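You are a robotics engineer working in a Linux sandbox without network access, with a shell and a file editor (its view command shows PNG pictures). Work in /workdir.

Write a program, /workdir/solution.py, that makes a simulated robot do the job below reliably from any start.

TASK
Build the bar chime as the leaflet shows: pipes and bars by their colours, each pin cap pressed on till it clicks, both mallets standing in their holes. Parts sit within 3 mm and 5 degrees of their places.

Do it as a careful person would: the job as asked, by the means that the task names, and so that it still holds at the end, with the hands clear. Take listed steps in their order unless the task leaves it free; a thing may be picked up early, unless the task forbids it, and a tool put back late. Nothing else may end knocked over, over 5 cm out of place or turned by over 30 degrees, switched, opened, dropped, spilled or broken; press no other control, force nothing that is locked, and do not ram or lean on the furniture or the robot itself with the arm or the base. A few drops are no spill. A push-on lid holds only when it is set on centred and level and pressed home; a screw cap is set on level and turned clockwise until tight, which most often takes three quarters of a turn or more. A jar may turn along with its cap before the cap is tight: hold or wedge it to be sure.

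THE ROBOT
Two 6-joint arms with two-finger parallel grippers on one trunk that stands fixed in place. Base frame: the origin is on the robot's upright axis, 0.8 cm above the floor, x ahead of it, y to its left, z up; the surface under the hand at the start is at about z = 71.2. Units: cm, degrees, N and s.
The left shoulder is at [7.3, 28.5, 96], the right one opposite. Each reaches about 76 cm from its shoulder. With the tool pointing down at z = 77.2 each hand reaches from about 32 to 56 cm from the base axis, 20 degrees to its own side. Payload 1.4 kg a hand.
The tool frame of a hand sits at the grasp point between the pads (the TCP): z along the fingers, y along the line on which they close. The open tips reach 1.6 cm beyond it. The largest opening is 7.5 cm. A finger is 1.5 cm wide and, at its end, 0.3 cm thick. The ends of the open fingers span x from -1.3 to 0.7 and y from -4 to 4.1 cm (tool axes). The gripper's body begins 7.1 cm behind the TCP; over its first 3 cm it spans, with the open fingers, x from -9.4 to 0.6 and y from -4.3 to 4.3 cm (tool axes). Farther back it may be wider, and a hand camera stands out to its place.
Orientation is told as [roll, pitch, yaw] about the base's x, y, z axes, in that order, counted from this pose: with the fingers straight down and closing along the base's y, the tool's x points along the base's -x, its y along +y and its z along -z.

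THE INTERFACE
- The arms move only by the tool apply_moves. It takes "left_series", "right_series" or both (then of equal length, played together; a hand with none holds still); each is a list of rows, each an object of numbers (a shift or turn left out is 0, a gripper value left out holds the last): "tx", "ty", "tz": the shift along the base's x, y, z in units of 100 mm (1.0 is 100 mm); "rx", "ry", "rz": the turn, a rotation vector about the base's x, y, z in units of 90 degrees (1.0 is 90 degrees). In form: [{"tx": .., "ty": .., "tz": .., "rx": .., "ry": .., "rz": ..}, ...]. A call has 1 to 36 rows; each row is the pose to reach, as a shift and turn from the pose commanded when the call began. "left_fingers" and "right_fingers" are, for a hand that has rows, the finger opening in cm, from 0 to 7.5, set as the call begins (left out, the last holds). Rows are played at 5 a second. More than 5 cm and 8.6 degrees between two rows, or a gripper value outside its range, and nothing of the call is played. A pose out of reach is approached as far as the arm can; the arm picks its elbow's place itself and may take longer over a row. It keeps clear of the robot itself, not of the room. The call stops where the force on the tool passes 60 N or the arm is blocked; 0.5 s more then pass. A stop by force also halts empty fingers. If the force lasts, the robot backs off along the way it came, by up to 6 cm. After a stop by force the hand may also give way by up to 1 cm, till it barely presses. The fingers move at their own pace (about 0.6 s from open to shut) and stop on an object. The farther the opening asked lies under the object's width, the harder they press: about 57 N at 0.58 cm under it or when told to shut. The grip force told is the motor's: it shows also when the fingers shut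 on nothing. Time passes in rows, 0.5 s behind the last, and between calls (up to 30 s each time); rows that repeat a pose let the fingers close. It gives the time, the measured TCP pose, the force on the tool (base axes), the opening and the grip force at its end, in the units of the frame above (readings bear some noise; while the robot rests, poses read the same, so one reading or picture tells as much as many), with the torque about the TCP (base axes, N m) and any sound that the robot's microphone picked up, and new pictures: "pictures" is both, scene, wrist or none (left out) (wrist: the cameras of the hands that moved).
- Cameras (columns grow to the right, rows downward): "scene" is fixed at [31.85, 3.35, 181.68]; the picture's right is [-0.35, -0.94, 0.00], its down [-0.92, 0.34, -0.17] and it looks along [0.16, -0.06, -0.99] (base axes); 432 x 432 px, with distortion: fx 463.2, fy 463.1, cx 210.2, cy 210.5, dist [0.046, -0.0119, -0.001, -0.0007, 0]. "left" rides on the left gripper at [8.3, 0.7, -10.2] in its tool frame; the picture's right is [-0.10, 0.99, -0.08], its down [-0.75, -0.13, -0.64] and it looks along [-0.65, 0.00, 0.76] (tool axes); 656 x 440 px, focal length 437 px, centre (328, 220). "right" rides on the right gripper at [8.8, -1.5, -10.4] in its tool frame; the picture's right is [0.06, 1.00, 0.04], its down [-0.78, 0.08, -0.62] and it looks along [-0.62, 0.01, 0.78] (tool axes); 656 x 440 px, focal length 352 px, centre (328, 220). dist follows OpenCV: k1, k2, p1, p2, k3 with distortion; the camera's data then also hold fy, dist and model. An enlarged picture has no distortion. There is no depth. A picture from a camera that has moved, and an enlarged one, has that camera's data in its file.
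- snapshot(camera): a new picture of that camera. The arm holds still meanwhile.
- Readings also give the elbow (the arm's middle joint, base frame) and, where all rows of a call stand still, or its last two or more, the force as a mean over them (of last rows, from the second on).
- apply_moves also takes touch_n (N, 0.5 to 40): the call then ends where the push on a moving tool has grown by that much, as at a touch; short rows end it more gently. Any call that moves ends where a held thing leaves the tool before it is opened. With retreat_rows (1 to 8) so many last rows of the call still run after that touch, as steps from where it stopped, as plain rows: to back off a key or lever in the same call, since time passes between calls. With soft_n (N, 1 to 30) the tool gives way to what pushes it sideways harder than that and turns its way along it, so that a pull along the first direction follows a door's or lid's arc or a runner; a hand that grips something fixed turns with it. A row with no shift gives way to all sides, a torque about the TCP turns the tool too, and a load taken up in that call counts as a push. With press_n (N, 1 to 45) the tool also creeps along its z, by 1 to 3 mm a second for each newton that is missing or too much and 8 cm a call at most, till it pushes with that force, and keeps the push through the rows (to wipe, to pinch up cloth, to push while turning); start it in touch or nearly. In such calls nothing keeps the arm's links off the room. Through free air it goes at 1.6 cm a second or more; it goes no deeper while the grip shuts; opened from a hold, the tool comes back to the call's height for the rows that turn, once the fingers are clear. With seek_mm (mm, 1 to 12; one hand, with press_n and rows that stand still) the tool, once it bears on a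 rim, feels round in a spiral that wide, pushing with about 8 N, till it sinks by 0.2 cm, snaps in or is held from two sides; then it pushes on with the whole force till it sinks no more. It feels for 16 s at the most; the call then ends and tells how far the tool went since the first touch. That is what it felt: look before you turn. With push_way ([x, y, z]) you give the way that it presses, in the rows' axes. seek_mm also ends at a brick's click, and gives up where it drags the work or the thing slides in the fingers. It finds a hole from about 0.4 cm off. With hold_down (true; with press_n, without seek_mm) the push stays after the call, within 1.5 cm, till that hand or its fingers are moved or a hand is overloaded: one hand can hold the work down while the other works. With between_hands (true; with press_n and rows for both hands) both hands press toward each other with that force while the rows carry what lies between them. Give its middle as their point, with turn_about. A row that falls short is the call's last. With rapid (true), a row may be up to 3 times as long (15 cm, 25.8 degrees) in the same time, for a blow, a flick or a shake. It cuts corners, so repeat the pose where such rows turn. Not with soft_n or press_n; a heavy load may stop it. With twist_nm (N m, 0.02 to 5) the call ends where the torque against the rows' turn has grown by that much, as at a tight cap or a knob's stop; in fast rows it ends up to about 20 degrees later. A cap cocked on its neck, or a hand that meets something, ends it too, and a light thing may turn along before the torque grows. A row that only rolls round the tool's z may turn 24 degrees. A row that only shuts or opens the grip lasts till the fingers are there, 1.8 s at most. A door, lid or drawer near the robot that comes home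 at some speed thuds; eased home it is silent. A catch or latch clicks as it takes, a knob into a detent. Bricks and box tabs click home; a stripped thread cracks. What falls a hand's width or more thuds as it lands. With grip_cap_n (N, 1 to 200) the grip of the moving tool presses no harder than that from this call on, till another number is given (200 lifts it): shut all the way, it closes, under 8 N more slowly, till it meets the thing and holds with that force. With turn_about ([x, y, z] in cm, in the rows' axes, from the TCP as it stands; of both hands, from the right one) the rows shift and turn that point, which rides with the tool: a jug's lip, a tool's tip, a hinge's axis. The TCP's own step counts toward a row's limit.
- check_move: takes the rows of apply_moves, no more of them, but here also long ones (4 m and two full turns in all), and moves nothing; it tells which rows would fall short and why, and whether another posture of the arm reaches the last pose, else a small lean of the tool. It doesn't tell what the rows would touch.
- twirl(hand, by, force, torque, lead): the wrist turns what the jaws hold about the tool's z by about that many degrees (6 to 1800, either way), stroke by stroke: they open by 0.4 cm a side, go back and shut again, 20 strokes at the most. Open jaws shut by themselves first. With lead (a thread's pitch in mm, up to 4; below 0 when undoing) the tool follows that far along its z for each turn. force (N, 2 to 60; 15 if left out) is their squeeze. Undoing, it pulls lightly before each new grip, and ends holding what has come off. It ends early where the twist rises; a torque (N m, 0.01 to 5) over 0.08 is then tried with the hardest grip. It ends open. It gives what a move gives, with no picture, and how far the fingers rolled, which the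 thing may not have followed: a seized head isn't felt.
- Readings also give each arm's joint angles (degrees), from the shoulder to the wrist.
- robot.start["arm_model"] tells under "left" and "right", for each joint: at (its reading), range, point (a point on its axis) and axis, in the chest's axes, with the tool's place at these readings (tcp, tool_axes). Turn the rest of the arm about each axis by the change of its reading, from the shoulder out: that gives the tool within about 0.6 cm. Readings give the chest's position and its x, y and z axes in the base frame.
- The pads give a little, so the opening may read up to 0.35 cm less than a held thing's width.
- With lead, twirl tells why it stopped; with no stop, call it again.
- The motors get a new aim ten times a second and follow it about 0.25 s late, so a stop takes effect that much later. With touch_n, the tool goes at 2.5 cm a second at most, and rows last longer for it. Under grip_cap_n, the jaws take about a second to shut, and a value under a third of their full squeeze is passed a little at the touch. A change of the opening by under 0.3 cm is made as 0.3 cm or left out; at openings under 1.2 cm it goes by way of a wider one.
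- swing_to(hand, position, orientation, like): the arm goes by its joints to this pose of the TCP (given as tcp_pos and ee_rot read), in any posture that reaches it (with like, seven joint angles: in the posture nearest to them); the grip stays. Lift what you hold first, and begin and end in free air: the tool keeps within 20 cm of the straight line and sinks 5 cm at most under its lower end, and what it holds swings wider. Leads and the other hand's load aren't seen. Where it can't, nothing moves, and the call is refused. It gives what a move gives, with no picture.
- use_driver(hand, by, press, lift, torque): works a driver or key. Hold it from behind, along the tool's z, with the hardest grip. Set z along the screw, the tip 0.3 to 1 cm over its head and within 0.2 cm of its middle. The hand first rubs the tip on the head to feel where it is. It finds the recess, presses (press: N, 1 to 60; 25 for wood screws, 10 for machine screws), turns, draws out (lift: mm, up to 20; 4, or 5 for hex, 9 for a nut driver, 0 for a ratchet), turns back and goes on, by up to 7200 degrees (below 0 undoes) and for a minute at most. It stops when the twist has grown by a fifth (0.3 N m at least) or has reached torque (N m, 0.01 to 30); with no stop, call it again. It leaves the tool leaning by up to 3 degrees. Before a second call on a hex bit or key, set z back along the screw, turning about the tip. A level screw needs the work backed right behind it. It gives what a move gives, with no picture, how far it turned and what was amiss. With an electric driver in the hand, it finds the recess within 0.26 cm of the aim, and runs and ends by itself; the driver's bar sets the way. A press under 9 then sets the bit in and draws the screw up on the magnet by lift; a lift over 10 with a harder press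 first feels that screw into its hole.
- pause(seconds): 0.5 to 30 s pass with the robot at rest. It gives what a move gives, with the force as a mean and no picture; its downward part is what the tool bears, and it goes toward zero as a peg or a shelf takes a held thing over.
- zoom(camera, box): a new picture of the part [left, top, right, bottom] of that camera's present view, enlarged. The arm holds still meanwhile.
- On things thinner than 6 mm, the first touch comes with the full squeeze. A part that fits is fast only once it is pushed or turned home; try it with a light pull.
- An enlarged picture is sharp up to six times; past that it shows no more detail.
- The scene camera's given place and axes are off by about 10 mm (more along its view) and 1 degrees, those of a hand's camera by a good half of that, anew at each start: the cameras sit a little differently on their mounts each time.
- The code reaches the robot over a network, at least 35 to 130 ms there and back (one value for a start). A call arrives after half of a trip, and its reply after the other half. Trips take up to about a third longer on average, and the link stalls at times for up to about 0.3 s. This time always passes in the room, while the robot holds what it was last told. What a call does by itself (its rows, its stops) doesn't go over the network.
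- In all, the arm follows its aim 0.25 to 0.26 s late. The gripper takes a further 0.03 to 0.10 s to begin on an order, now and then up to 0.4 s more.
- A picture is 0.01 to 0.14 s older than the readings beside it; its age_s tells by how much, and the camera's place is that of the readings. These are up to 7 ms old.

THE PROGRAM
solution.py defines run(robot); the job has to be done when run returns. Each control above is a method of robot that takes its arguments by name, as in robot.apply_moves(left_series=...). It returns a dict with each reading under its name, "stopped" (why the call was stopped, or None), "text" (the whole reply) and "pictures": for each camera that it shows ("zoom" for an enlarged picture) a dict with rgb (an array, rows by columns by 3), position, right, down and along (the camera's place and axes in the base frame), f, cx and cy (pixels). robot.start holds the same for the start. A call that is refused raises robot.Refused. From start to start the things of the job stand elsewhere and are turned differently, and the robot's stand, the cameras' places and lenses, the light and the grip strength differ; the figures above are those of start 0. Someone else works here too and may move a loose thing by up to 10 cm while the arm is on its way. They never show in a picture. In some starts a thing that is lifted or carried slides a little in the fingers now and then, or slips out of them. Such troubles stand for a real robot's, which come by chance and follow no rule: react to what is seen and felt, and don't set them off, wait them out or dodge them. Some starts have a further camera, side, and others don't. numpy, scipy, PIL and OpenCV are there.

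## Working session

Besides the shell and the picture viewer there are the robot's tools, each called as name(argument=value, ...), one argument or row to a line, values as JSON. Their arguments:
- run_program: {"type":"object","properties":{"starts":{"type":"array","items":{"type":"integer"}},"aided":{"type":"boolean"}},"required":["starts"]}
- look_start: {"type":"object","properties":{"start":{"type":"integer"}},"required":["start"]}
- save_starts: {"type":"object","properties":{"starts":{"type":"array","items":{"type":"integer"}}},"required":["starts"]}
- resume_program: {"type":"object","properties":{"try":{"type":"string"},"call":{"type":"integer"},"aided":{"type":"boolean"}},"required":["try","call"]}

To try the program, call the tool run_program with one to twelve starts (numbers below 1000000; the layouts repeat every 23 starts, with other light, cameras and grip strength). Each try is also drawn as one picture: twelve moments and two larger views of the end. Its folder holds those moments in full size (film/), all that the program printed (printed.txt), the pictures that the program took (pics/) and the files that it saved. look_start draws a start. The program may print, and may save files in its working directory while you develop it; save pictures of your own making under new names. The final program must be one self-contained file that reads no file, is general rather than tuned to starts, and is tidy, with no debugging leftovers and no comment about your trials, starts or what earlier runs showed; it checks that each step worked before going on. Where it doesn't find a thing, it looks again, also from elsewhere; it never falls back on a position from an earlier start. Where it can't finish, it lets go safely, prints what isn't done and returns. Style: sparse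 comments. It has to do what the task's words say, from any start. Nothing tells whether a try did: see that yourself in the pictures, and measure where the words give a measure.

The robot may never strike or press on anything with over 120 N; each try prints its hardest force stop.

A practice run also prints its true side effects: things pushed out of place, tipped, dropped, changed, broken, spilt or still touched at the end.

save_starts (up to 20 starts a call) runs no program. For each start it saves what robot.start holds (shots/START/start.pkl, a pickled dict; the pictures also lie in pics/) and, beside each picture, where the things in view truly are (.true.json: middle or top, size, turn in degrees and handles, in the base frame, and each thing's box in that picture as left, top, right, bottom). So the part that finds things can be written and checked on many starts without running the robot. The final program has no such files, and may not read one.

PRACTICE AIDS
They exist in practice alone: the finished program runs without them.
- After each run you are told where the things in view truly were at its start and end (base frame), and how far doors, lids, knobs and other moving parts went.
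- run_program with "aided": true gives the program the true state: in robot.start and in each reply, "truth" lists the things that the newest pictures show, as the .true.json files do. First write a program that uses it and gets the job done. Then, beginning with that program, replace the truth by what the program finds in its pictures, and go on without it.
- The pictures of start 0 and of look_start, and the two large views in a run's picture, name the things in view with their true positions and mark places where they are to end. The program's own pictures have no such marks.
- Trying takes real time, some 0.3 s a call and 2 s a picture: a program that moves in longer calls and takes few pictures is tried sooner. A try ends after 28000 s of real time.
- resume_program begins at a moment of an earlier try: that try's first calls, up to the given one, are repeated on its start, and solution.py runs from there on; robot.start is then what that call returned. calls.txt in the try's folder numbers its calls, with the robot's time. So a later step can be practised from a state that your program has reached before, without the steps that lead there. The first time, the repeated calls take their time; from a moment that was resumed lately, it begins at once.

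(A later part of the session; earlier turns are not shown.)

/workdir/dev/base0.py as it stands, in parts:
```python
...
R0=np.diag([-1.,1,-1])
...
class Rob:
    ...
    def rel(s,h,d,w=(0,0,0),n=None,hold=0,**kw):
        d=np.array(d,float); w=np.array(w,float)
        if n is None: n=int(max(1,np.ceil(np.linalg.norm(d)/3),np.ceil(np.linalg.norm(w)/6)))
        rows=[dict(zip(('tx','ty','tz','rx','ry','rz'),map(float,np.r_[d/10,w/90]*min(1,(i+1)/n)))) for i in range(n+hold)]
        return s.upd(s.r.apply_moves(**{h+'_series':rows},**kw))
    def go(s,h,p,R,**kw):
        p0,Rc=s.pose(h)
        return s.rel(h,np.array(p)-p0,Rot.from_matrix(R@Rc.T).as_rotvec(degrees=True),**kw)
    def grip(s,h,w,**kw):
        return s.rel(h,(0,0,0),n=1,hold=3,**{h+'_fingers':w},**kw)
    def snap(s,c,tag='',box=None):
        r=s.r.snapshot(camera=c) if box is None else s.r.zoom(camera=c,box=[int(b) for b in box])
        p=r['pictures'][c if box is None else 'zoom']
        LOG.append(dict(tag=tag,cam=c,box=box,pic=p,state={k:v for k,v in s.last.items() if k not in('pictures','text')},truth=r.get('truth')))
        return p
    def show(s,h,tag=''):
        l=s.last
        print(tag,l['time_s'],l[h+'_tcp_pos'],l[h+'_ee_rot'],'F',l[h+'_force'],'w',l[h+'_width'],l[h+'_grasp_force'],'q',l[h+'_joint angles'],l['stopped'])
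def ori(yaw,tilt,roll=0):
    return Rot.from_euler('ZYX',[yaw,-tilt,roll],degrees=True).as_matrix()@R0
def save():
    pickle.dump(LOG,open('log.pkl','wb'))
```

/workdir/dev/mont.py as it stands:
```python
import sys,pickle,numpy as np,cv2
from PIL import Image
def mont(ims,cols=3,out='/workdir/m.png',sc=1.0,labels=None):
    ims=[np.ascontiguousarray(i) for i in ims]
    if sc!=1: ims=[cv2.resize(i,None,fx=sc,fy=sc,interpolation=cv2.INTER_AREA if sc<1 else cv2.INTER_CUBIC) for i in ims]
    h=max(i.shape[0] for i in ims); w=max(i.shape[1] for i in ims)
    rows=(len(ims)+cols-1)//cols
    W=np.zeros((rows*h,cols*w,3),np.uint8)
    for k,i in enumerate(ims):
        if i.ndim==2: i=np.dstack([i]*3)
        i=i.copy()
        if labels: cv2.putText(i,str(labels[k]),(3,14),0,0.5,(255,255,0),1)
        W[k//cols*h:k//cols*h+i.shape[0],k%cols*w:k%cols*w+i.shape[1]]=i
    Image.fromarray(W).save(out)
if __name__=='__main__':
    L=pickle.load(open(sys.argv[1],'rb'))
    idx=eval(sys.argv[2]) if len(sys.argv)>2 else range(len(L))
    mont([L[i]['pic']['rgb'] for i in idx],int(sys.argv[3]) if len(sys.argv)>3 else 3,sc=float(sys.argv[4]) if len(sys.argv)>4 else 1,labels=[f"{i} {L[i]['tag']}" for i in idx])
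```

View /workdir/m.png

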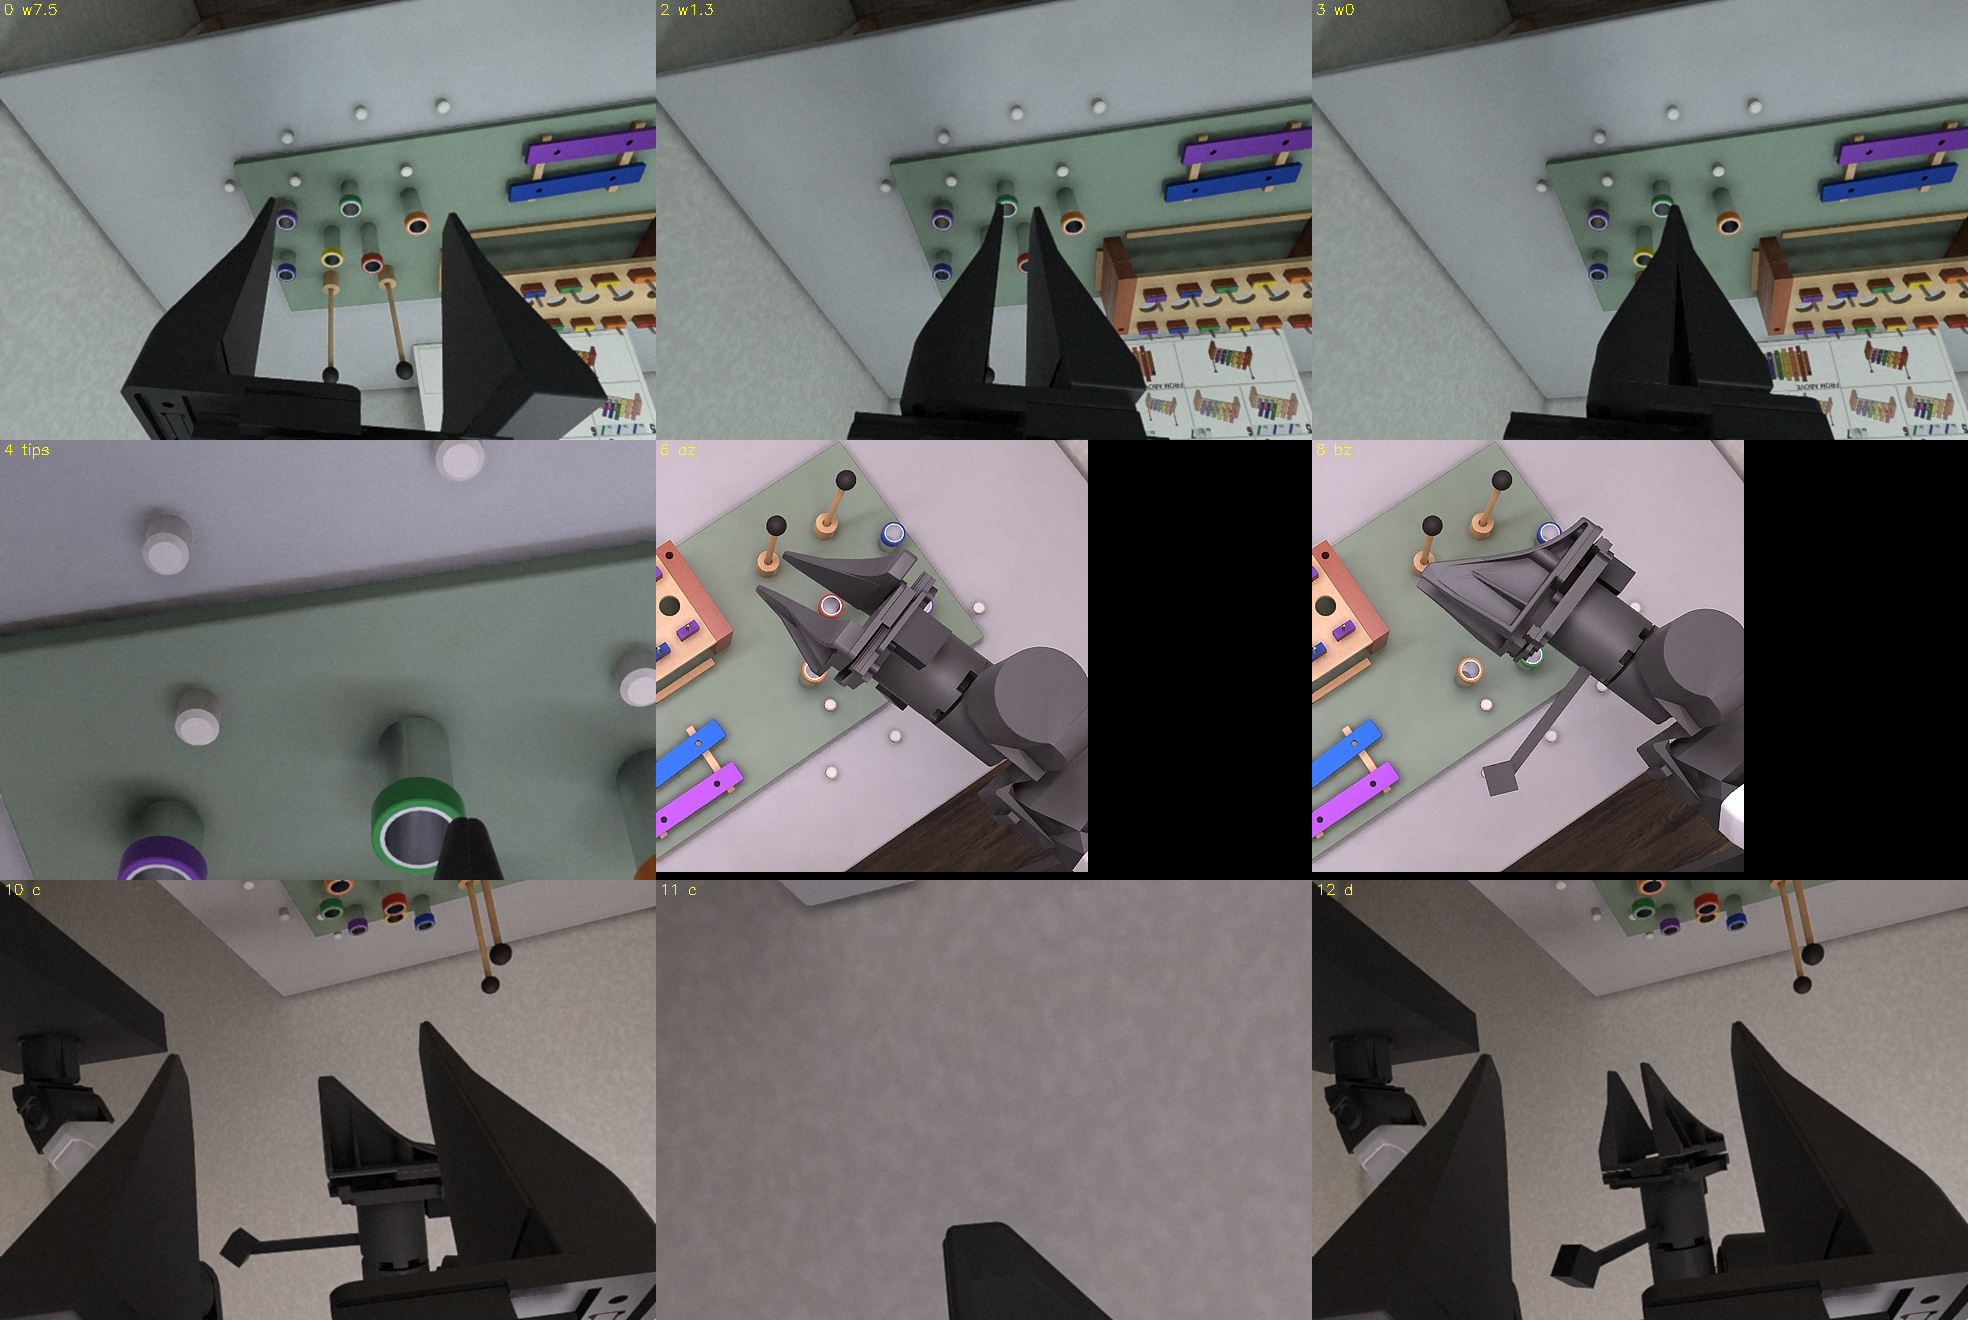

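```bash
cd /workdir; cat > dev/t_kin.py <<'E'
import pickle,numpy as np
from scipy.spatial.transform import Rotation as Rot
np.set_printoptions(precision=2,suppress=True,linewidth=150)
def fk(m,q):
    T=np.eye(4); pts=[];ax=[]
    for a,p,q0,qq in zip(m['axis'],m['point'],m['at'],q):
        a=np.array(a);p=np.array(p)
        pts.append(T[:3,:3]@p+T[:3,3]); ax.append(T[:3,:3]@a)
        R=Rot.from_rotvec(a*np.radians(qq-q0)).as_matrix()
        A=np.eye(4);A[:3,:3]=R;A[:3,3]=p-R@p
        T=T@A
    return T[:3,:3]@m['tcp']+T[:3,3], T[:3,:3]@np.array(m['tool_axes']).T, np.array(pts),np.array(ax)
for i in (0,1,2):
  d=pickle.load(open(f'shots/{i}/start.pkl','rb'))
  for h in ('left','right'):
    m=d['arm_model'][h]
    p,R,pts,ax=fk(m,[0,0,0,90,0,90,0])
    print(h,p,R.ravel(),'\n',pts.ravel(),'\n',ax.ravel())
d=pickle.load(open('shots/0/start.pkl','rb'))
for e in pickle.load(open('runs/004_start0/log.pkl','rb'))[4::2]:
  for h in ('right',):
    s=e['state']; p,R,_,_=fk(d['arm_model'][h],s[h+'_joint angles'])
    Rr=Rot.from_euler('xyz',s[h+'_ee_rot'],degrees=True).as_matrix()@np.diag([-1,1,-1])
    print(p+[0,0,96]-s[h+'_tcp_pos'],Rot.from_matrix(R@Rr.T).as_rotvec(degrees=True))
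for i in range(12):
  d=pickle.load(open(f'shots/{i}/start.pkl','rb'))
  for h in ('left','right'):
    R=Rot.from_euler('xyz',d[h+'_ee_rot'],degrees=True).as_matrix()@np.diag([-1,1,-1]); c=d['pictures'][h]
    print(i,h,d[h+'_tcp_pos'],R.T@(c['position']-d[h+'_tcp_pos']),R.T@c['along'],R.T@c['right'],c['f'])
E
python3 dev/t_kin.py
```

```text
left [56.53 30.   28.  ] [ 0. -0.  1. -0.  1.  0. -1. -0. -0.] 
 [ 6.   30.   -4.09  8.   30.    0.    8.   30.    0.    8.   30.   26.4  32.5  30.   32.4  39.9  30.   36.35 43.43 30.   32.39] 
 [ 0.  0. -1. -0.  1.  0.  0.  0.  0. -0.  1. -0. -0.  1. -0. -0. -0.  1. -1. -0.  0.]
right [ 56.53 -30.    27.99] [-0.  0.  1.  0.  1. -0. -1.  0. -0.] 
 [  6.   -30.    -4.09   8.   -30.     0.     8.   -30.     0.     8.   -30.    26.4   32.5  -30.    32.39  39.9  -30.    36.35  43.43 -30.01  32.39] 
 [ 0.  0.  1.  0.  1.  0.  0.  0.  0.  0.  1.  0.  0.  1. -0. -0.  0. -1.  1. -0. -0.]
left [56.54 30.   28.  ] [-0.  0.  1.  0.  1. -0. -1.  0. -0.] 
 [ 6.   30.   -4.09  8.   30.    0.    8.   30.    0.    8.   30.   26.4  32.5  30.   32.41 39.91 30.   36.36 43.43 30.   32.41] 
 [ 0.  0. -1.  0.  1.  0.  0.  0.  0.  0.  1.  0.  0.  1.  0.  0. -0.  1. -1.  0.  0.]
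right [ 56.53 -30.    28.  ] [ 0. -0.  1.  0.  1.  0. -1.  0. -0.] 
 [  6.   -30.    -4.09   8.   -30.     0.     8.   -30.     0.     7.99 -30.    26.4   32.49 -30.    32.4   39.9  -30.    36.36  43.42 -30.    32.4 ] 
 [ 0.  0.  1.  0.  1.  0.  0.  0.  0.  0.  1.  0.  0.  1.  0.  0. -0. -1.  1.  0. -0.]
left [56.53 30.01 28.  ] [ 0. -0.  1. -0.  1.  0. -1.  0.  0.] 
 [ 6.   30.   -4.09  8.   30.    0.    8.   30.    0.    8.   30.   26.4  32.49 30.   32.4  39.89 30.   36.36 43.42 30.   32.4 ] 
 [ 0.  0. -1. -0.  1.  0.  0.  0.  0. -0.  1. -0. -0.  1.  0. -0. -0.  1. -1. -0. -0.]
right [ 56.53 -30.    27.99] [-0.  0.  1. -0.  1. -0. -1. -0. -0.] 
 [  6.   -30.    -4.09   8.   -30.    -0.     8.   -30.    -0.     8.   -29.99  26.4   32.5  -30.    32.4   39.9  -30.    36.35  43.43 -30.    32.4 ] 
 [ 0.  0.  1.  0.  1.  0.  0.  0.  0.  0.  1. -0.  0.  1. -0. -0.  0. -1.  1. -0. -0.]
[-0.01 -0.   -0.01] [-0.03  0.03 -0.  ]
[-0.01  0.   -0.  ] [ 0.01 -0.02 -0.  ]
[-0.01 -0.02  0.03] [-0.05 -0.01 -0.01]
[-0.01 -0.   -0.06] [-0.02  0.06  0.01]
[ 0.05 -0.01  0.01] [ 0.01 -0.13 -0.01]
0 left [27.19, -0.87, 99.03] [  8.19   0.8  -10.18] [-0.65 -0.01  0.76] [-0.1   0.99 -0.08] 437.0
0 right [28.64, -27.08, 98.95] [  8.82  -1.49 -10.34] [-0.62  0.01  0.78] [0.06 1.   0.04] 352.0
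1 left [27.14, 2.05, 99.18] [  8.45   0.8  -10.18] [-0.58 -0.03  0.81] [-0.12  0.99 -0.05] 399.3
1 right [29.84, -25.79, 99.08] [ 8.04 -0.5  -9.97] [-0.61  0.02  0.8 ] [0.05 1.   0.01] 399.0
2 left [30.83, 37.59, 99.94] [  8.4    0.59 -10.03] [-0.55  0.    0.83] [-0.03  1.   -0.02] 414.9
2 right [32.03, -28.28, 99.98] [ 8.47 -0.53 -9.95] [-0.64  0.08  0.76] [ 0.06  1.   -0.05] 419.4
3 left [26.73, 5.67, 98.94] [  8.4    0.38 -10.4 ] [-0.64 -0.03  0.77] [-0.08  1.   -0.04] 407.5
3 right [32.28, -22.57, 98.92] [  8.83  -0.55 -10.34] [-0.66  0.07  0.75] [ 0.04  1.   -0.06] 347.5
4 left [27.21, 0.68, 99.29] [ 7.76  0.81 -9.96] [-0.61 -0.03  0.79] [-0.09  1.   -0.03] 400.5
4 right [32.25, -22.76, 99.23] [ 7.53 -0.99 -9.9 ] [-0.63  0.11  0.77] [ 0.1   0.99 -0.06] 419.2
5 left [26.69, 5.91, 100.34] [  8.26   1.1  -10.41] [-0.6   0.01  0.8 ] [-0.12  0.99 -0.1 ] 437.3
5 right [26.41, -20.46, 103.44] [  8.53  -0.92 -10.36] [-0.64 -0.    0.77] [0.05 1.   0.04] 366.0
6 left [32.84, 22.23, 100.92] [  7.95   1.   -10.34] [-0.64 -0.1   0.76] [-0.13  0.99  0.02] 396.0
6 right [27.8, -43.83, 100.68] [  8.4   -1.33 -10.34] [-0.6   0.03  0.8 ] [ 0.04  1.   -0.01] 360.9
7 left [29.55, 15.63, 99.8] [  7.71   1.37 -10.16] [-0.58 -0.1   0.81] [-0.2   0.98 -0.03] 410.7
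7 right [30.72, -13.22, 99.9] [  8.23  -1.05 -10.31] [-0.56  0.02  0.83] [0.15 0.99 0.08] 417.7
8 left [27.25, 2.27, 99.14] [  8.45   0.41 -10.07] [-0.59  0.01  0.8 ] [-0.01  1.   -0.02] 376.4
8 right [30.65, -24.57, 99.07] [  7.89  -0.7  -10.3 ] [-0.59  0.07  0.8 ] [ 0.08  1.   -0.03] 401.5
9 left [26.59, 6.43, 98.87] [ 7.84  1.23 -9.88] [-0.66 -0.09  0.75] [-0.07  1.    0.06] 353.3
9 right [32.38, -22.57, 98.83] [ 7.77 -0.83 -9.93] [-0.55  0.04  0.83] [ 0.03  1.   -0.03] 430.2
10 left [26.94, 4.61, 99.75] [  8.05   1.14 -10.16] [-0.57 -0.09  0.82] [-0.15  0.99  0.01] 366.2
10 right [32.88, -21.79, 99.73] [ 7.93 -0.69 -9.92] [-0.57  0.03  0.82] [0.14 0.99 0.06] 350.3
11 left [25.89, 8.61, 98.88] [  7.7    0.63 -10.21] [-0.59 -0.02  0.81] [-0.11  0.99 -0.05] 403.8
11 right [24.28, -12.45, 103.42] [  8.29  -0.61 -10.24] [-0.67  0.07  0.74] [0.13 0.99 0.02] 369.2
```

```bash
cd /workdir; cat > dev/geo0.py <<'E'
import numpy as np, cv2
from scipy.spatial.transform import Rotation as Rot
class Cam:
    def __init__(s,p):
        s.rgb=p['rgb']; s.c=np.array(p['position'],float)
        R=np.array([p['right'],p['down'],p['along']],float).T
        u,_,v=np.linalg.svd(R); s.R=u@v
        s.f=p['f']; s.fy=p.get('fy',s.f); s.pp=np.array([p['cx'],p['cy']]); s.dist=p.get('dist')
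    def proj(s,P):
        q=(np.asarray(P,float)-s.c)@s.R
        x=q[...,:2]/q[...,2:]
        if s.dist is not None:
            r2=(x*x).sum(-1,keepdims=True); x=x*(1+s.dist[0]*r2+s.dist[1]*r2*r2)
        return x*[s.f,s.fy]+s.pp
    def onz(s,uv,z):
        x=(np.asarray(uv,float)-s.pp)/[s.f,s.fy]
        d=np.concatenate([x,np.ones_like(x[...,:1])],-1)@s.R.T
        return s.c+d*(z-s.c[2])/d[...,2:]
def ik(h,p,R):
    sg=1 if h=='left' else -1
    W=np.array(p)-16.63*R[:,2]-4.4*R[:,0]-[6,30*sg,96]
    a=np.arctan2(W[1],W[0]); er=np.array([np.cos(a),np.sin(a),0]); et=np.array([-np.sin(a),np.cos(a),0])
    z=R[:,2]; ph=np.arctan2(-z[2],z@er); b=np.arcsin(z@et)
    r=np.hypot(W[0],W[1])-2-7.4*np.cos(ph); hh=W[2]+7.4*np.sin(ph)
    D=np.hypot(r,hh); l1,l2=26.4,np.hypot(24.5,6)
    if D>l1+l2: return None
    q2=np.pi/2-np.arctan2(hh,r)-np.arccos((l1*l1+D*D-l2*l2)/(2*l1*D))
    el=np.arccos((l1*l1+l2*l2-D*D)/(2*l1*l2))
    q3=np.pi-el+np.arctan2(6,24.5)
    q4=ph-q2-(q3-np.pi/2)
    up=er*np.sin(ph)+np.array([0,0,np.cos(ph)])
    q6=np.arctan2(np.cross(-up,R[:,0])@z,-up@R[:,0])
    return np.degrees([-sg*a,q2,0,q3,q4,np.pi/2+sg*b,-sg*q6])
LIM=np.array([[-148.0, 173.0], [-88.0, 118.0], [-9, 9], [2.0, 175.0], [-88.0, 88.0], [2.0, 178.0], [-118.0, 118.0]])
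def ok(h,p,R,m=2):
    q=ik(h,p,R)
    return q is not None and (q>LIM[:,0]+m).all() and (q<LIM[:,1]-m).all() and q[3]>30
E
cat > dev/t2.py <<'E'
from geo0 import *; from base0 import *
np.set_printoptions(precision=1,suppress=True,linewidth=150)
for e in pickle.load(open('../runs/004_start0/log.pkl','rb'))[8::4]:
  for h in ('right','left'):
    s=e['state'];Rr=Rot.from_euler('xyz',s[h+'_ee_rot'],degrees=True).as_matrix()@R0
    print(ik(h,s[h+'_tcp_pos'],Rr),s[h+'_joint angles'])
d=pickle.load(open('../shots/0/start.pkl','rb'))
print(Cam(d['pictures']['scene']).onz([[129,215],[206,164],[104,205],[206,139]],81))
for z in (74,78,84,90,98):
  print('z',z)
  for yaw in (0,60,90,110):
    out=[]
    for t in (-35,-20,0,10,20,30,45,60):
        rs=[]
        for r in np.arange(15,80,0.5):
            if ok('right',(6+r,-30,z),ori(yaw,t)): rs.append(r)
        out.append(f'{t}:{min(rs):.0f}-{max(rs):.0f}' if rs else f'{t}:-')
    print(' yaw',yaw,*out)
E
cd dev; python3 t2.py
```

```text
[ 15.   -5.7   0.  126.1 -30.6  75.   89.7] [15.0, -5.8, 0.0, 126.1, -30.5, 75.0, 89.6]
[17.2  4.6  0.  87.7 87.7 90.3 17.2] [17.1, 4.7, 0.0, 87.7, 87.7, 90.2, 17.1]
[21.5 27.5  0.  66.5 86.4 89.9 81.2] [21.5, 27.5, 0.0, 66.5, 86.3, 89.9, 81.2]
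[ 15.2  14.3   0.   79.4  71.9  46.8 -69. ] [15.2, 14.3, 0.0, 79.4, 71.9, 46.7, -69.1]
[[53.2 14.5 81. ]
 [58.2 -5.4 81. ]
 [57.3 18.9 81. ]
 [63.7 -7.4 81. ]]
z 74
 yaw 0 -35:15-33 -20:15-40 0:15-48 10:15-52 20:16-57 30:20-61 45:26-66 60:34-71
 yaw 60 -35:15-41 -20:15-46 0:15-50 10:15-52 20:15-55 30:15-57 45:15-60 60:18-62
 yaw 90 -35:15-50 -20:15-52 0:15-52 10:15-53 20:15-52 30:15-52 45:26-51 60:-
 yaw 110 -35:15-56 -20:15-56 0:15-54 10:15-53 20:18-52 30:- 45:- 60:-
z 78
 yaw 0 -35:15-32 -20:15-40 0:15-48 10:15-52 20:15-56 30:18-61 45:26-66 60:30-72
 yaw 60 -35:15-40 -20:15-46 0:15-50 10:15-52 20:15-54 30:15-56 45:15-59 60:18-62
 yaw 90 -35:15-50 -20:15-52 0:15-52 10:15-52 20:15-52 30:15-52 45:26-50 60:-
 yaw 110 -35:15-56 -20:15-56 0:15-54 10:15-52 20:18-51 30:- 45:- 60:-
z 84
 yaw 0 -35:15-28 -20:15-37 0:15-47 10:15-51 20:15-56 30:15-60 45:21-66 60:30-72
 yaw 60 -35:15-38 -20:15-44 0:15-49 10:15-51 20:15-54 30:15-56 45:15-58 60:18-61
 yaw 90 -35:15-50 -20:15-50 0:15-51 10:15-52 20:15-51 30:15-51 45:26-50 60:-
 yaw 110 -35:15-56 -20:15-55 0:15-53 10:15-52 20:18-49 30:- 45:- 60:-
z 90
 yaw 0 -35:15-22 -20:15-32 0:15-44 10:15-50 20:15-54 30:15-58 45:15-65 60:18-70
 yaw 60 -35:15-32 -20:15-40 0:15-47 10:15-50 20:15-52 30:15-54 45:15-56 60:18-60
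 yaw 90 -35:15-47 -20:15-48 0:15-49 10:15-49 20:15-48 30:15-48 45:26-46 60:-
 yaw 110 -35:15-55 -20:15-54 0:15-50 10:15-48 20:18-45 30:- 45:- 60:-
z 98
 yaw 0 -35:- -20:- 0:15-37 10:15-44 20:15-50 30:15-54 45:15-62 60:15-68
 yaw 60 -35:- -20:15-26 0:15-39 10:15-44 20:15-47 30:15-50 45:15-54 60:18-57
 yaw 90 -35:16-38 -20:15-40 0:15-42 10:15-41 20:15-40 30:18-38 45:- 60:-
 yaw 110 -35:15-52 -20:15-48 0:15-43 10:15-38 20:20-32 30:- 45:- 60:-
```

```bash
cd /workdir; cat dev/base0.py - > solution.py <<'E'
def run(robot):
    t0=time.time()
    b=Rob(robot)
    b.go('left',(22,30,100),ori(0,15))
    b.snap('scene','full')
    b.snap('scene','fr',(90,125,245,280))
    b.snap('scene','fr',(92,180,172,260))
    b.snap('scene','fr',(165,128,245,208))
    b.snap('scene','fr',(130,160,210,240))
    b.snap('scene','bars',(30,245,170,385))
    b.snap('scene','bars',(165,210,245,290))
    b.snap('scene','pipes',(240,85,380,225))
    for h,ps in (('left',[((40,14,92),-20,0),((45,12,90),-25,15),((48,12,87),10,5),((47,4,88),13,20),((50,18,90),-70,10),((47,10,87),-30,10)]),
                 ('right',[((40,-8,92),30,0),((47,-8,90),35,15),((50,-3,87),20,25),((48,4,88),40,30),((52,-10,92),80,10),((48,-4,87),35,15)])):
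        b.grip(h,3)
        for p,y,t in ps:
            b.go(h,p,ori(y,t)); b.show(h,'big')
            b.go(h,p,ori(y,t)); b.show(h,'cor')
            b.snap(h,'view')
        if h=='left':
            b.snap(h,'z',(164,0,492,220))
            b.go(h,(40,14,95),ori(-20,10));b.go(h,(22,30,100),ori(0,15))
    b.snap(h,'z',(164,0,492,220))
    for ax in range(3):
        for d in (0.1,0.1,0.3,0.5,-0.1,-0.1,-0.3,-0.5,-0.5,0.5):
            v=np.zeros(3); v[ax]=d
            b.rel(h,v); b.show(h,f'{ax} {d}'); b.snap(h,f'step {ax} {d}')
    save(); print(time.time()-t0)
E
```

```text
(no output)
```

run_program(
  starts=[0],
)

```text
start 0: the program ran to its end; ended at 71 s after 111 calls; force stops 0; side effects: none; picture: runs/005_start0/film.png
truly, at the start (base frame, cm): red collared pipe middle [51.0, -21.6, 76.2], turned 129.0 degrees; red tone bar middle [36.2, 27.7, 73.9], turned -77.0 degrees; orange collared pipe middle [44.9, -17.2, 75.8], turned 15.0 degrees; orange tone bar middle [33.6, 38.5, 73.9], turned -77.0 degrees; yellow collared pipe middle [52.0, -26.5, 75.4], turned -105.0 degrees; yellow tone bar middle [37.5, 22.3, 73.9], turned -77.0 degrees; green collared pipe middle [44.3, -24.9, 74.9], turned 45.0 degrees; green tone bar middle [34.9, 33.1, 73.9], turned -77.0 degrees; blue collared pipe middle [57.3, -32.7, 74.7], turned -78.0 degrees; blue tone bar middle [41.0, 1.9, 73.9], turned -164.0 degrees; purple collared pipe middle [48.1, -32.6, 74.3], turned 22.0 degrees; purple tone bar middle [36.0, 1.3, 73.9], turned -167.0 degrees; chime mallet middle [59.6, -17.4, 81.2], turned -77.0 degrees; chime mallet middle [61.6, -26.0, 81.2], turned -77.0 degrees; pin cap middle [33.4, -15.8, 71.9], turned 47.0 degrees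; pin cap middle [41.0, -18.4, 73.2], turned -14.0 degrees
truly, at the end (base frame, cm): red collared pipe middle [51.0, -21.6, 76.2], turned 129.0 degrees; red tone bar middle [36.2, 27.7, 73.9], turned -77.0 degrees; orange tone bar middle [33.6, 38.5, 73.9], turned -77.0 degrees; yellow collared pipe middle [52.0, -26.5, 75.4], turned -105.0 degrees; yellow tone bar middle [37.5, 22.3, 73.9], turned -77.0 degrees; green collared pipe middle [44.3, -24.9, 74.9], turned 45.0 degrees; green tone bar middle [34.9, 33.1, 73.9], turned -77.0 degrees; blue collared pipe middle [57.3, -32.7, 74.7], turned -78.0 degrees; blue tone bar middle [41.0, 1.9, 73.9], turned -164.0 degrees; purple collared pipe middle [48.1, -32.6, 74.3], turned 22.0 degrees; purple tone bar middle [36.0, 1.3, 73.9], turned -167.0 degrees; chime mallet middle [59.6, -17.4, 81.2], turned -77.0 degrees; chime mallet middle [61.6, -26.0, 81.2], turned -77.0 degrees; pin cap middle [33.4, -15.8, 71.9], turned 47.0 degrees; pin cap middle [38.3, -32.7, 71.9], turned -78.0 degrees; pin cap middle [43.3, -31.7, 73.2], turned 102.0 degrees
, -15.6, 35.1] F [-4.5, -3.9, -0.7] w 3.02 0.1 q [32.2, 49.3, 0.0, 58.0, 57.2, 89.3, -2.7] None
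1 0.3 55.9 [47.85, -3.45, 87.24] [0.0, -15.5, 35.0] F [-8.7, -6.5, -2.4] w 3.02 0.1 q [32.4, 49.9, 0.0, 57.2, 57.5, 89.3, -2.5] None
1 0.5 56.8 [47.86, -2.98, 87.36] [0.0, -15.6, 35.1] F [-3.4, -2.5, -0.7] w 3.02 0.0 q [32.9, 50.6, 0.0, 55.6, 58.2, 89.4, -2.2] None
1 -0.1 57.7 [47.9, -2.94, 87.45] [0.0, -15.6, 35.1] F [-2.3, -2.2, -0.7] w 3.02 0.1 q [32.8, 50.7, 0.0, 55.3, 58.4, 89.4, -2.2] None
1 -0.1 58.6 [47.96, -3.05, 87.48] [0.0, -15.7, 35.0] F [7.3, 4.2, 1.4] w 3.02 0.1 q [32.7, 50.6, 0.0, 55.3, 58.4, 89.4, -2.2] None
1 -0.3 59.5 [47.71, -3.33, 87.0] [0.0, -15.0, 34.9] F [5.6, 4.8, -0.4] w 3.02 0.1 q [32.6, 50.5, 0.0, 56.5, 58.0, 89.4, -2.2] None
1 -0.5 60.4 [47.63, -3.72, 86.85] [-0.1, -14.8, 34.9] F [2.8, 2.1, 1.3] w 3.02 0.0 q [32.3, 49.8, 0.0, 58.0, 57.3, 89.4, -2.6] None
1 -0.5 61.2 [47.75, -4.3, 86.9] [-0.2, -15.0, 34.9] F [1.3, 0.7, 0.3] w 3.02 0.1 q [31.7, 49.0, 0.0, 59.5, 56.6, 89.3, -3.1] None
1 0.5 62.1 [47.91, -3.88, 87.36] [-0.2, -15.6, 35.0] F [6.9, 4.5, 1.3] w 3.02 0.0 q [32.0, 49.2, 0.0, 58.0, 57.2, 89.4, -2.9] None
2 0.1 63.0 [47.88, -3.92, 87.36] [-0.2, -15.4, 35.0] F [-2.6, -2.5, 0.3] w 3.02 0.0 q [32.0, 49.3, 0.0, 57.9, 57.4, 89.4, -2.9] None
2 0.1 63.9 [47.88, -3.92, 87.41] [-0.2, -15.4, 35.0] F [-1.7, -1.9, -1.2] w 3.02 0.1 q [32.0, 49.3, 0.0, 57.8, 57.5, 89.4, -2.9] None
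2 0.3 64.8 [47.91, -3.9, 87.67] [-0.2, -15.5, 35.0] F [-2.4, -1.1, -0.1] w 3.02 0.1 q [32.0, 49.3, 0.0, 57.3, 58.0, 89.4, -2.9] None
2 0.5 65.7 [47.73, -4.0, 87.76] [-0.2, -15.0, 35.0] F [-1.1, -0.4, -1.6] w 3.02 0.0 q [32.0, 49.3, 0.0, 57.0, 58.8, 89.4, -2.9] None
2 -0.1 66.5 [47.81, -3.96, 87.9] [-0.2, -15.2, 35.0] F [-1.3, -1.2, 0.1] w 3.02 0.1 q [32.0, 49.3, 0.0, 56.7, 58.9, 89.4, -2.9] None
2 -0.1 67.4 [47.83, -3.92, 87.92] [-0.2, -15.3, 35.0] F [-1.2, -0.4, -0.2] w 3.02 0.2 q [32.0, 49.3, 0.0, 56.6, 58.8, 89.4, -2.9] None
2 -0.3 68.3 [47.97, -3.82, 87.89] [-0.2, -15.6, 35.0] F [-0.3, 0.8, 0.9] w 3.02 0.0 q [32.0, 49.3, 0.0, 56.7, 58.4, 89.4, -2.9] None
2 -0.5 69.2 [47.92, -3.88, 87.32] [-0.2, -15.5, 35.0] F [1.9, 2.1, 0.2] w 3.02 0.0 q [32.0, 49.4, 0.0, 57.9, 57.2, 89.4, -2.9] None
2 -0.5 70.1 [47.89, -3.94, 86.76] [-0.2, -15.4, 34.9] F [0.6, -0.2, 1.3] w 3.02 0.2 q [31.9, 49.4, 0.0, 59.1, 56.1, 89.4, -2.9] None
2 0.5 71.0 [47.67, -3.92, 86.82] [-0.1, -15.0, 35.0] F [0.2, -1.2, -0.2] w 3.02 0.1 q [32.1, 49.4, 0.0, 59.0, 56.7, 89.4, -2.8] None
59.60124492645264
```

```bash
cd /workdir; sed -E 's/ w [0-9.]+ [0-9.]+ q.*//' runs/005_start0/printed.txt | head -36; python3 dev/mont.py runs/005_start0/log.pkl "[8,9,10,12,14,16,17,18,21]" 3
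```

```text
big 7.7 [39.94, 14.25, 91.88] [-0.1, -0.1, -19.9] F [-6.9, 2.4, -0.8]
cor 8.5 [40.02, 14.06, 92.02] [-0.1, -0.2, -20.0] F [-1.4, 1.3, -0.3]
big 9.7 [45.05, 11.85, 89.84] [-0.1, -14.5, -24.8] F [-4.9, 1.7, -0.5]
cor 10.5 [44.99, 12.02, 89.82] [0.2, -14.8, -25.1] F [7.8, -3.4, 0.6]
big 12.6 [47.95, 11.78, 87.52] [0.0, -5.3, 9.6] F [-5.6, 0.9, -2.1]
cor 13.4 [48.21, 12.01, 87.09] [0.0, -5.3, 10.0] F [-1.4, 0.8, 0.9]
big 14.8 [46.78, 3.94, 87.7] [-0.1, -19.4, 13.2] F [-6.1, 5.3, -1.5]
cor 15.6 [46.91, 4.01, 87.91] [0.2, -19.8, 13.0] F [1.4, -1.2, -0.6]
big 19.0 [50.12, 17.96, 90.09] [0.3, -10.6, -69.9] F [-3.6, 0.5, 0.1]
cor 19.8 [50.18, 17.96, 90.05] [-0.2, -10.1, -70.3] F [2.1, -0.6, 0.7]
big 21.9 [46.75, 10.12, 86.93] [-0.2, -10.0, -29.9] F [0.5, -0.1, 1.3]
cor 22.7 [46.93, 9.99, 87.09] [-0.3, -10.0, -29.9] F [-2.1, 1.3, -0.7]
big 30.6 [39.98, -8.22, 92.06] [0.0, -0.1, 29.7] F [-3.5, -3.4, -0.2]
cor 31.4 [40.02, -7.98, 92.04] [0.0, -0.2, 30.1] F [-6.4, -4.3, -1.6]
big 32.7 [46.98, -7.87, 90.05] [-0.5, -14.5, 35.3] F [-8.0, -3.1, -1.8]
cor 33.5 [46.93, -7.95, 89.75] [0.5, -14.8, 34.9] F [0.5, 0.8, -0.9]
big 35.0 [50.13, -3.15, 87.43] [-0.1, -25.6, 20.2] F [-3.3, -1.6, 1.3]
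cor 35.8 [49.9, -2.86, 86.75] [0.0, -24.9, 19.9] F [-9.0, -5.1, -1.2]
big 37.2 [48.34, 3.85, 88.28] [-0.1, -29.8, 39.9] F [-2.9, -2.5, -1.2]
cor 38.0 [48.03, 4.26, 87.85] [-0.1, -30.1, 40.1] F [8.3, 5.0, 1.6]
big 40.3 [51.61, -9.3, 92.0] [-0.9, -11.9, 77.5] F [0.3, -0.1, 1.1]
cor 41.1 [51.42, -9.52, 91.36] [-0.2, -11.0, 78.0] F [0.9, 1.3, 0.3]
big 43.4 [48.13, -4.06, 86.97] [0.0, -14.7, 35.3] F [10.3, 6.1, 0.0]
cor 44.2 [47.85, -3.99, 86.92] [-0.1, -14.9, 35.1] F [7.8, 4.8, 0.9]
0 0.1 45.2 [47.92, -3.97, 86.98] [-0.1, -15.0, 35.1] F [-1.2, -0.8, 0.1]
0 0.1 46.1 [48.05, -3.88, 87.21] [-0.1, -15.4, 35.1] F [6.9, 3.5, 0.5]
0 0.3 47.0 [48.27, -3.72, 87.32] [-0.1, -15.5, 35.1] F [-9.4, -6.3, -1.0]
0 0.5 48.0 [48.82, -3.77, 87.22] [-0.2, -15.5, 35.0] F [-9.8, -4.9, -0.6]
0 -0.1 48.9 [48.8, -3.74, 87.24] [-0.2, -15.6, 35.1] F [0.0, 0.6, 0.0]
0 -0.1 49.8 [48.53, -3.88, 86.86] [-0.1, -14.9, 35.1] F [1.9, 1.3, -0.3]
0 -0.3 50.6 [48.24, -3.94, 86.89] [-0.1, -14.9, 35.1] F [3.1, 3.1, 1.3]
0 -0.5 51.5 [47.8, -3.91, 86.87] [-0.1, -14.9, 35.0] F [2.5, -0.1, 1.6]
0 -0.5 52.4 [47.27, -3.91, 87.0] [0.0, -14.9, 35.1] F [1.4, 1.2, -0.4]
0 0.5 53.3 [47.64, -3.71, 87.43] [0.0, -15.6, 35.1] F [-8.1, -5.1, -1.2]
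1 0.1 54.2 [47.77, -3.77, 87.41] [-0.1, -15.6, 35.0] F [-2.5, -0.4, -0.3]
1 0.1 55.1 [47.82, -3.68, 87.36] [-0.1, -15.6, 35.1] F [-4.5, -3.9, -0.7]
```

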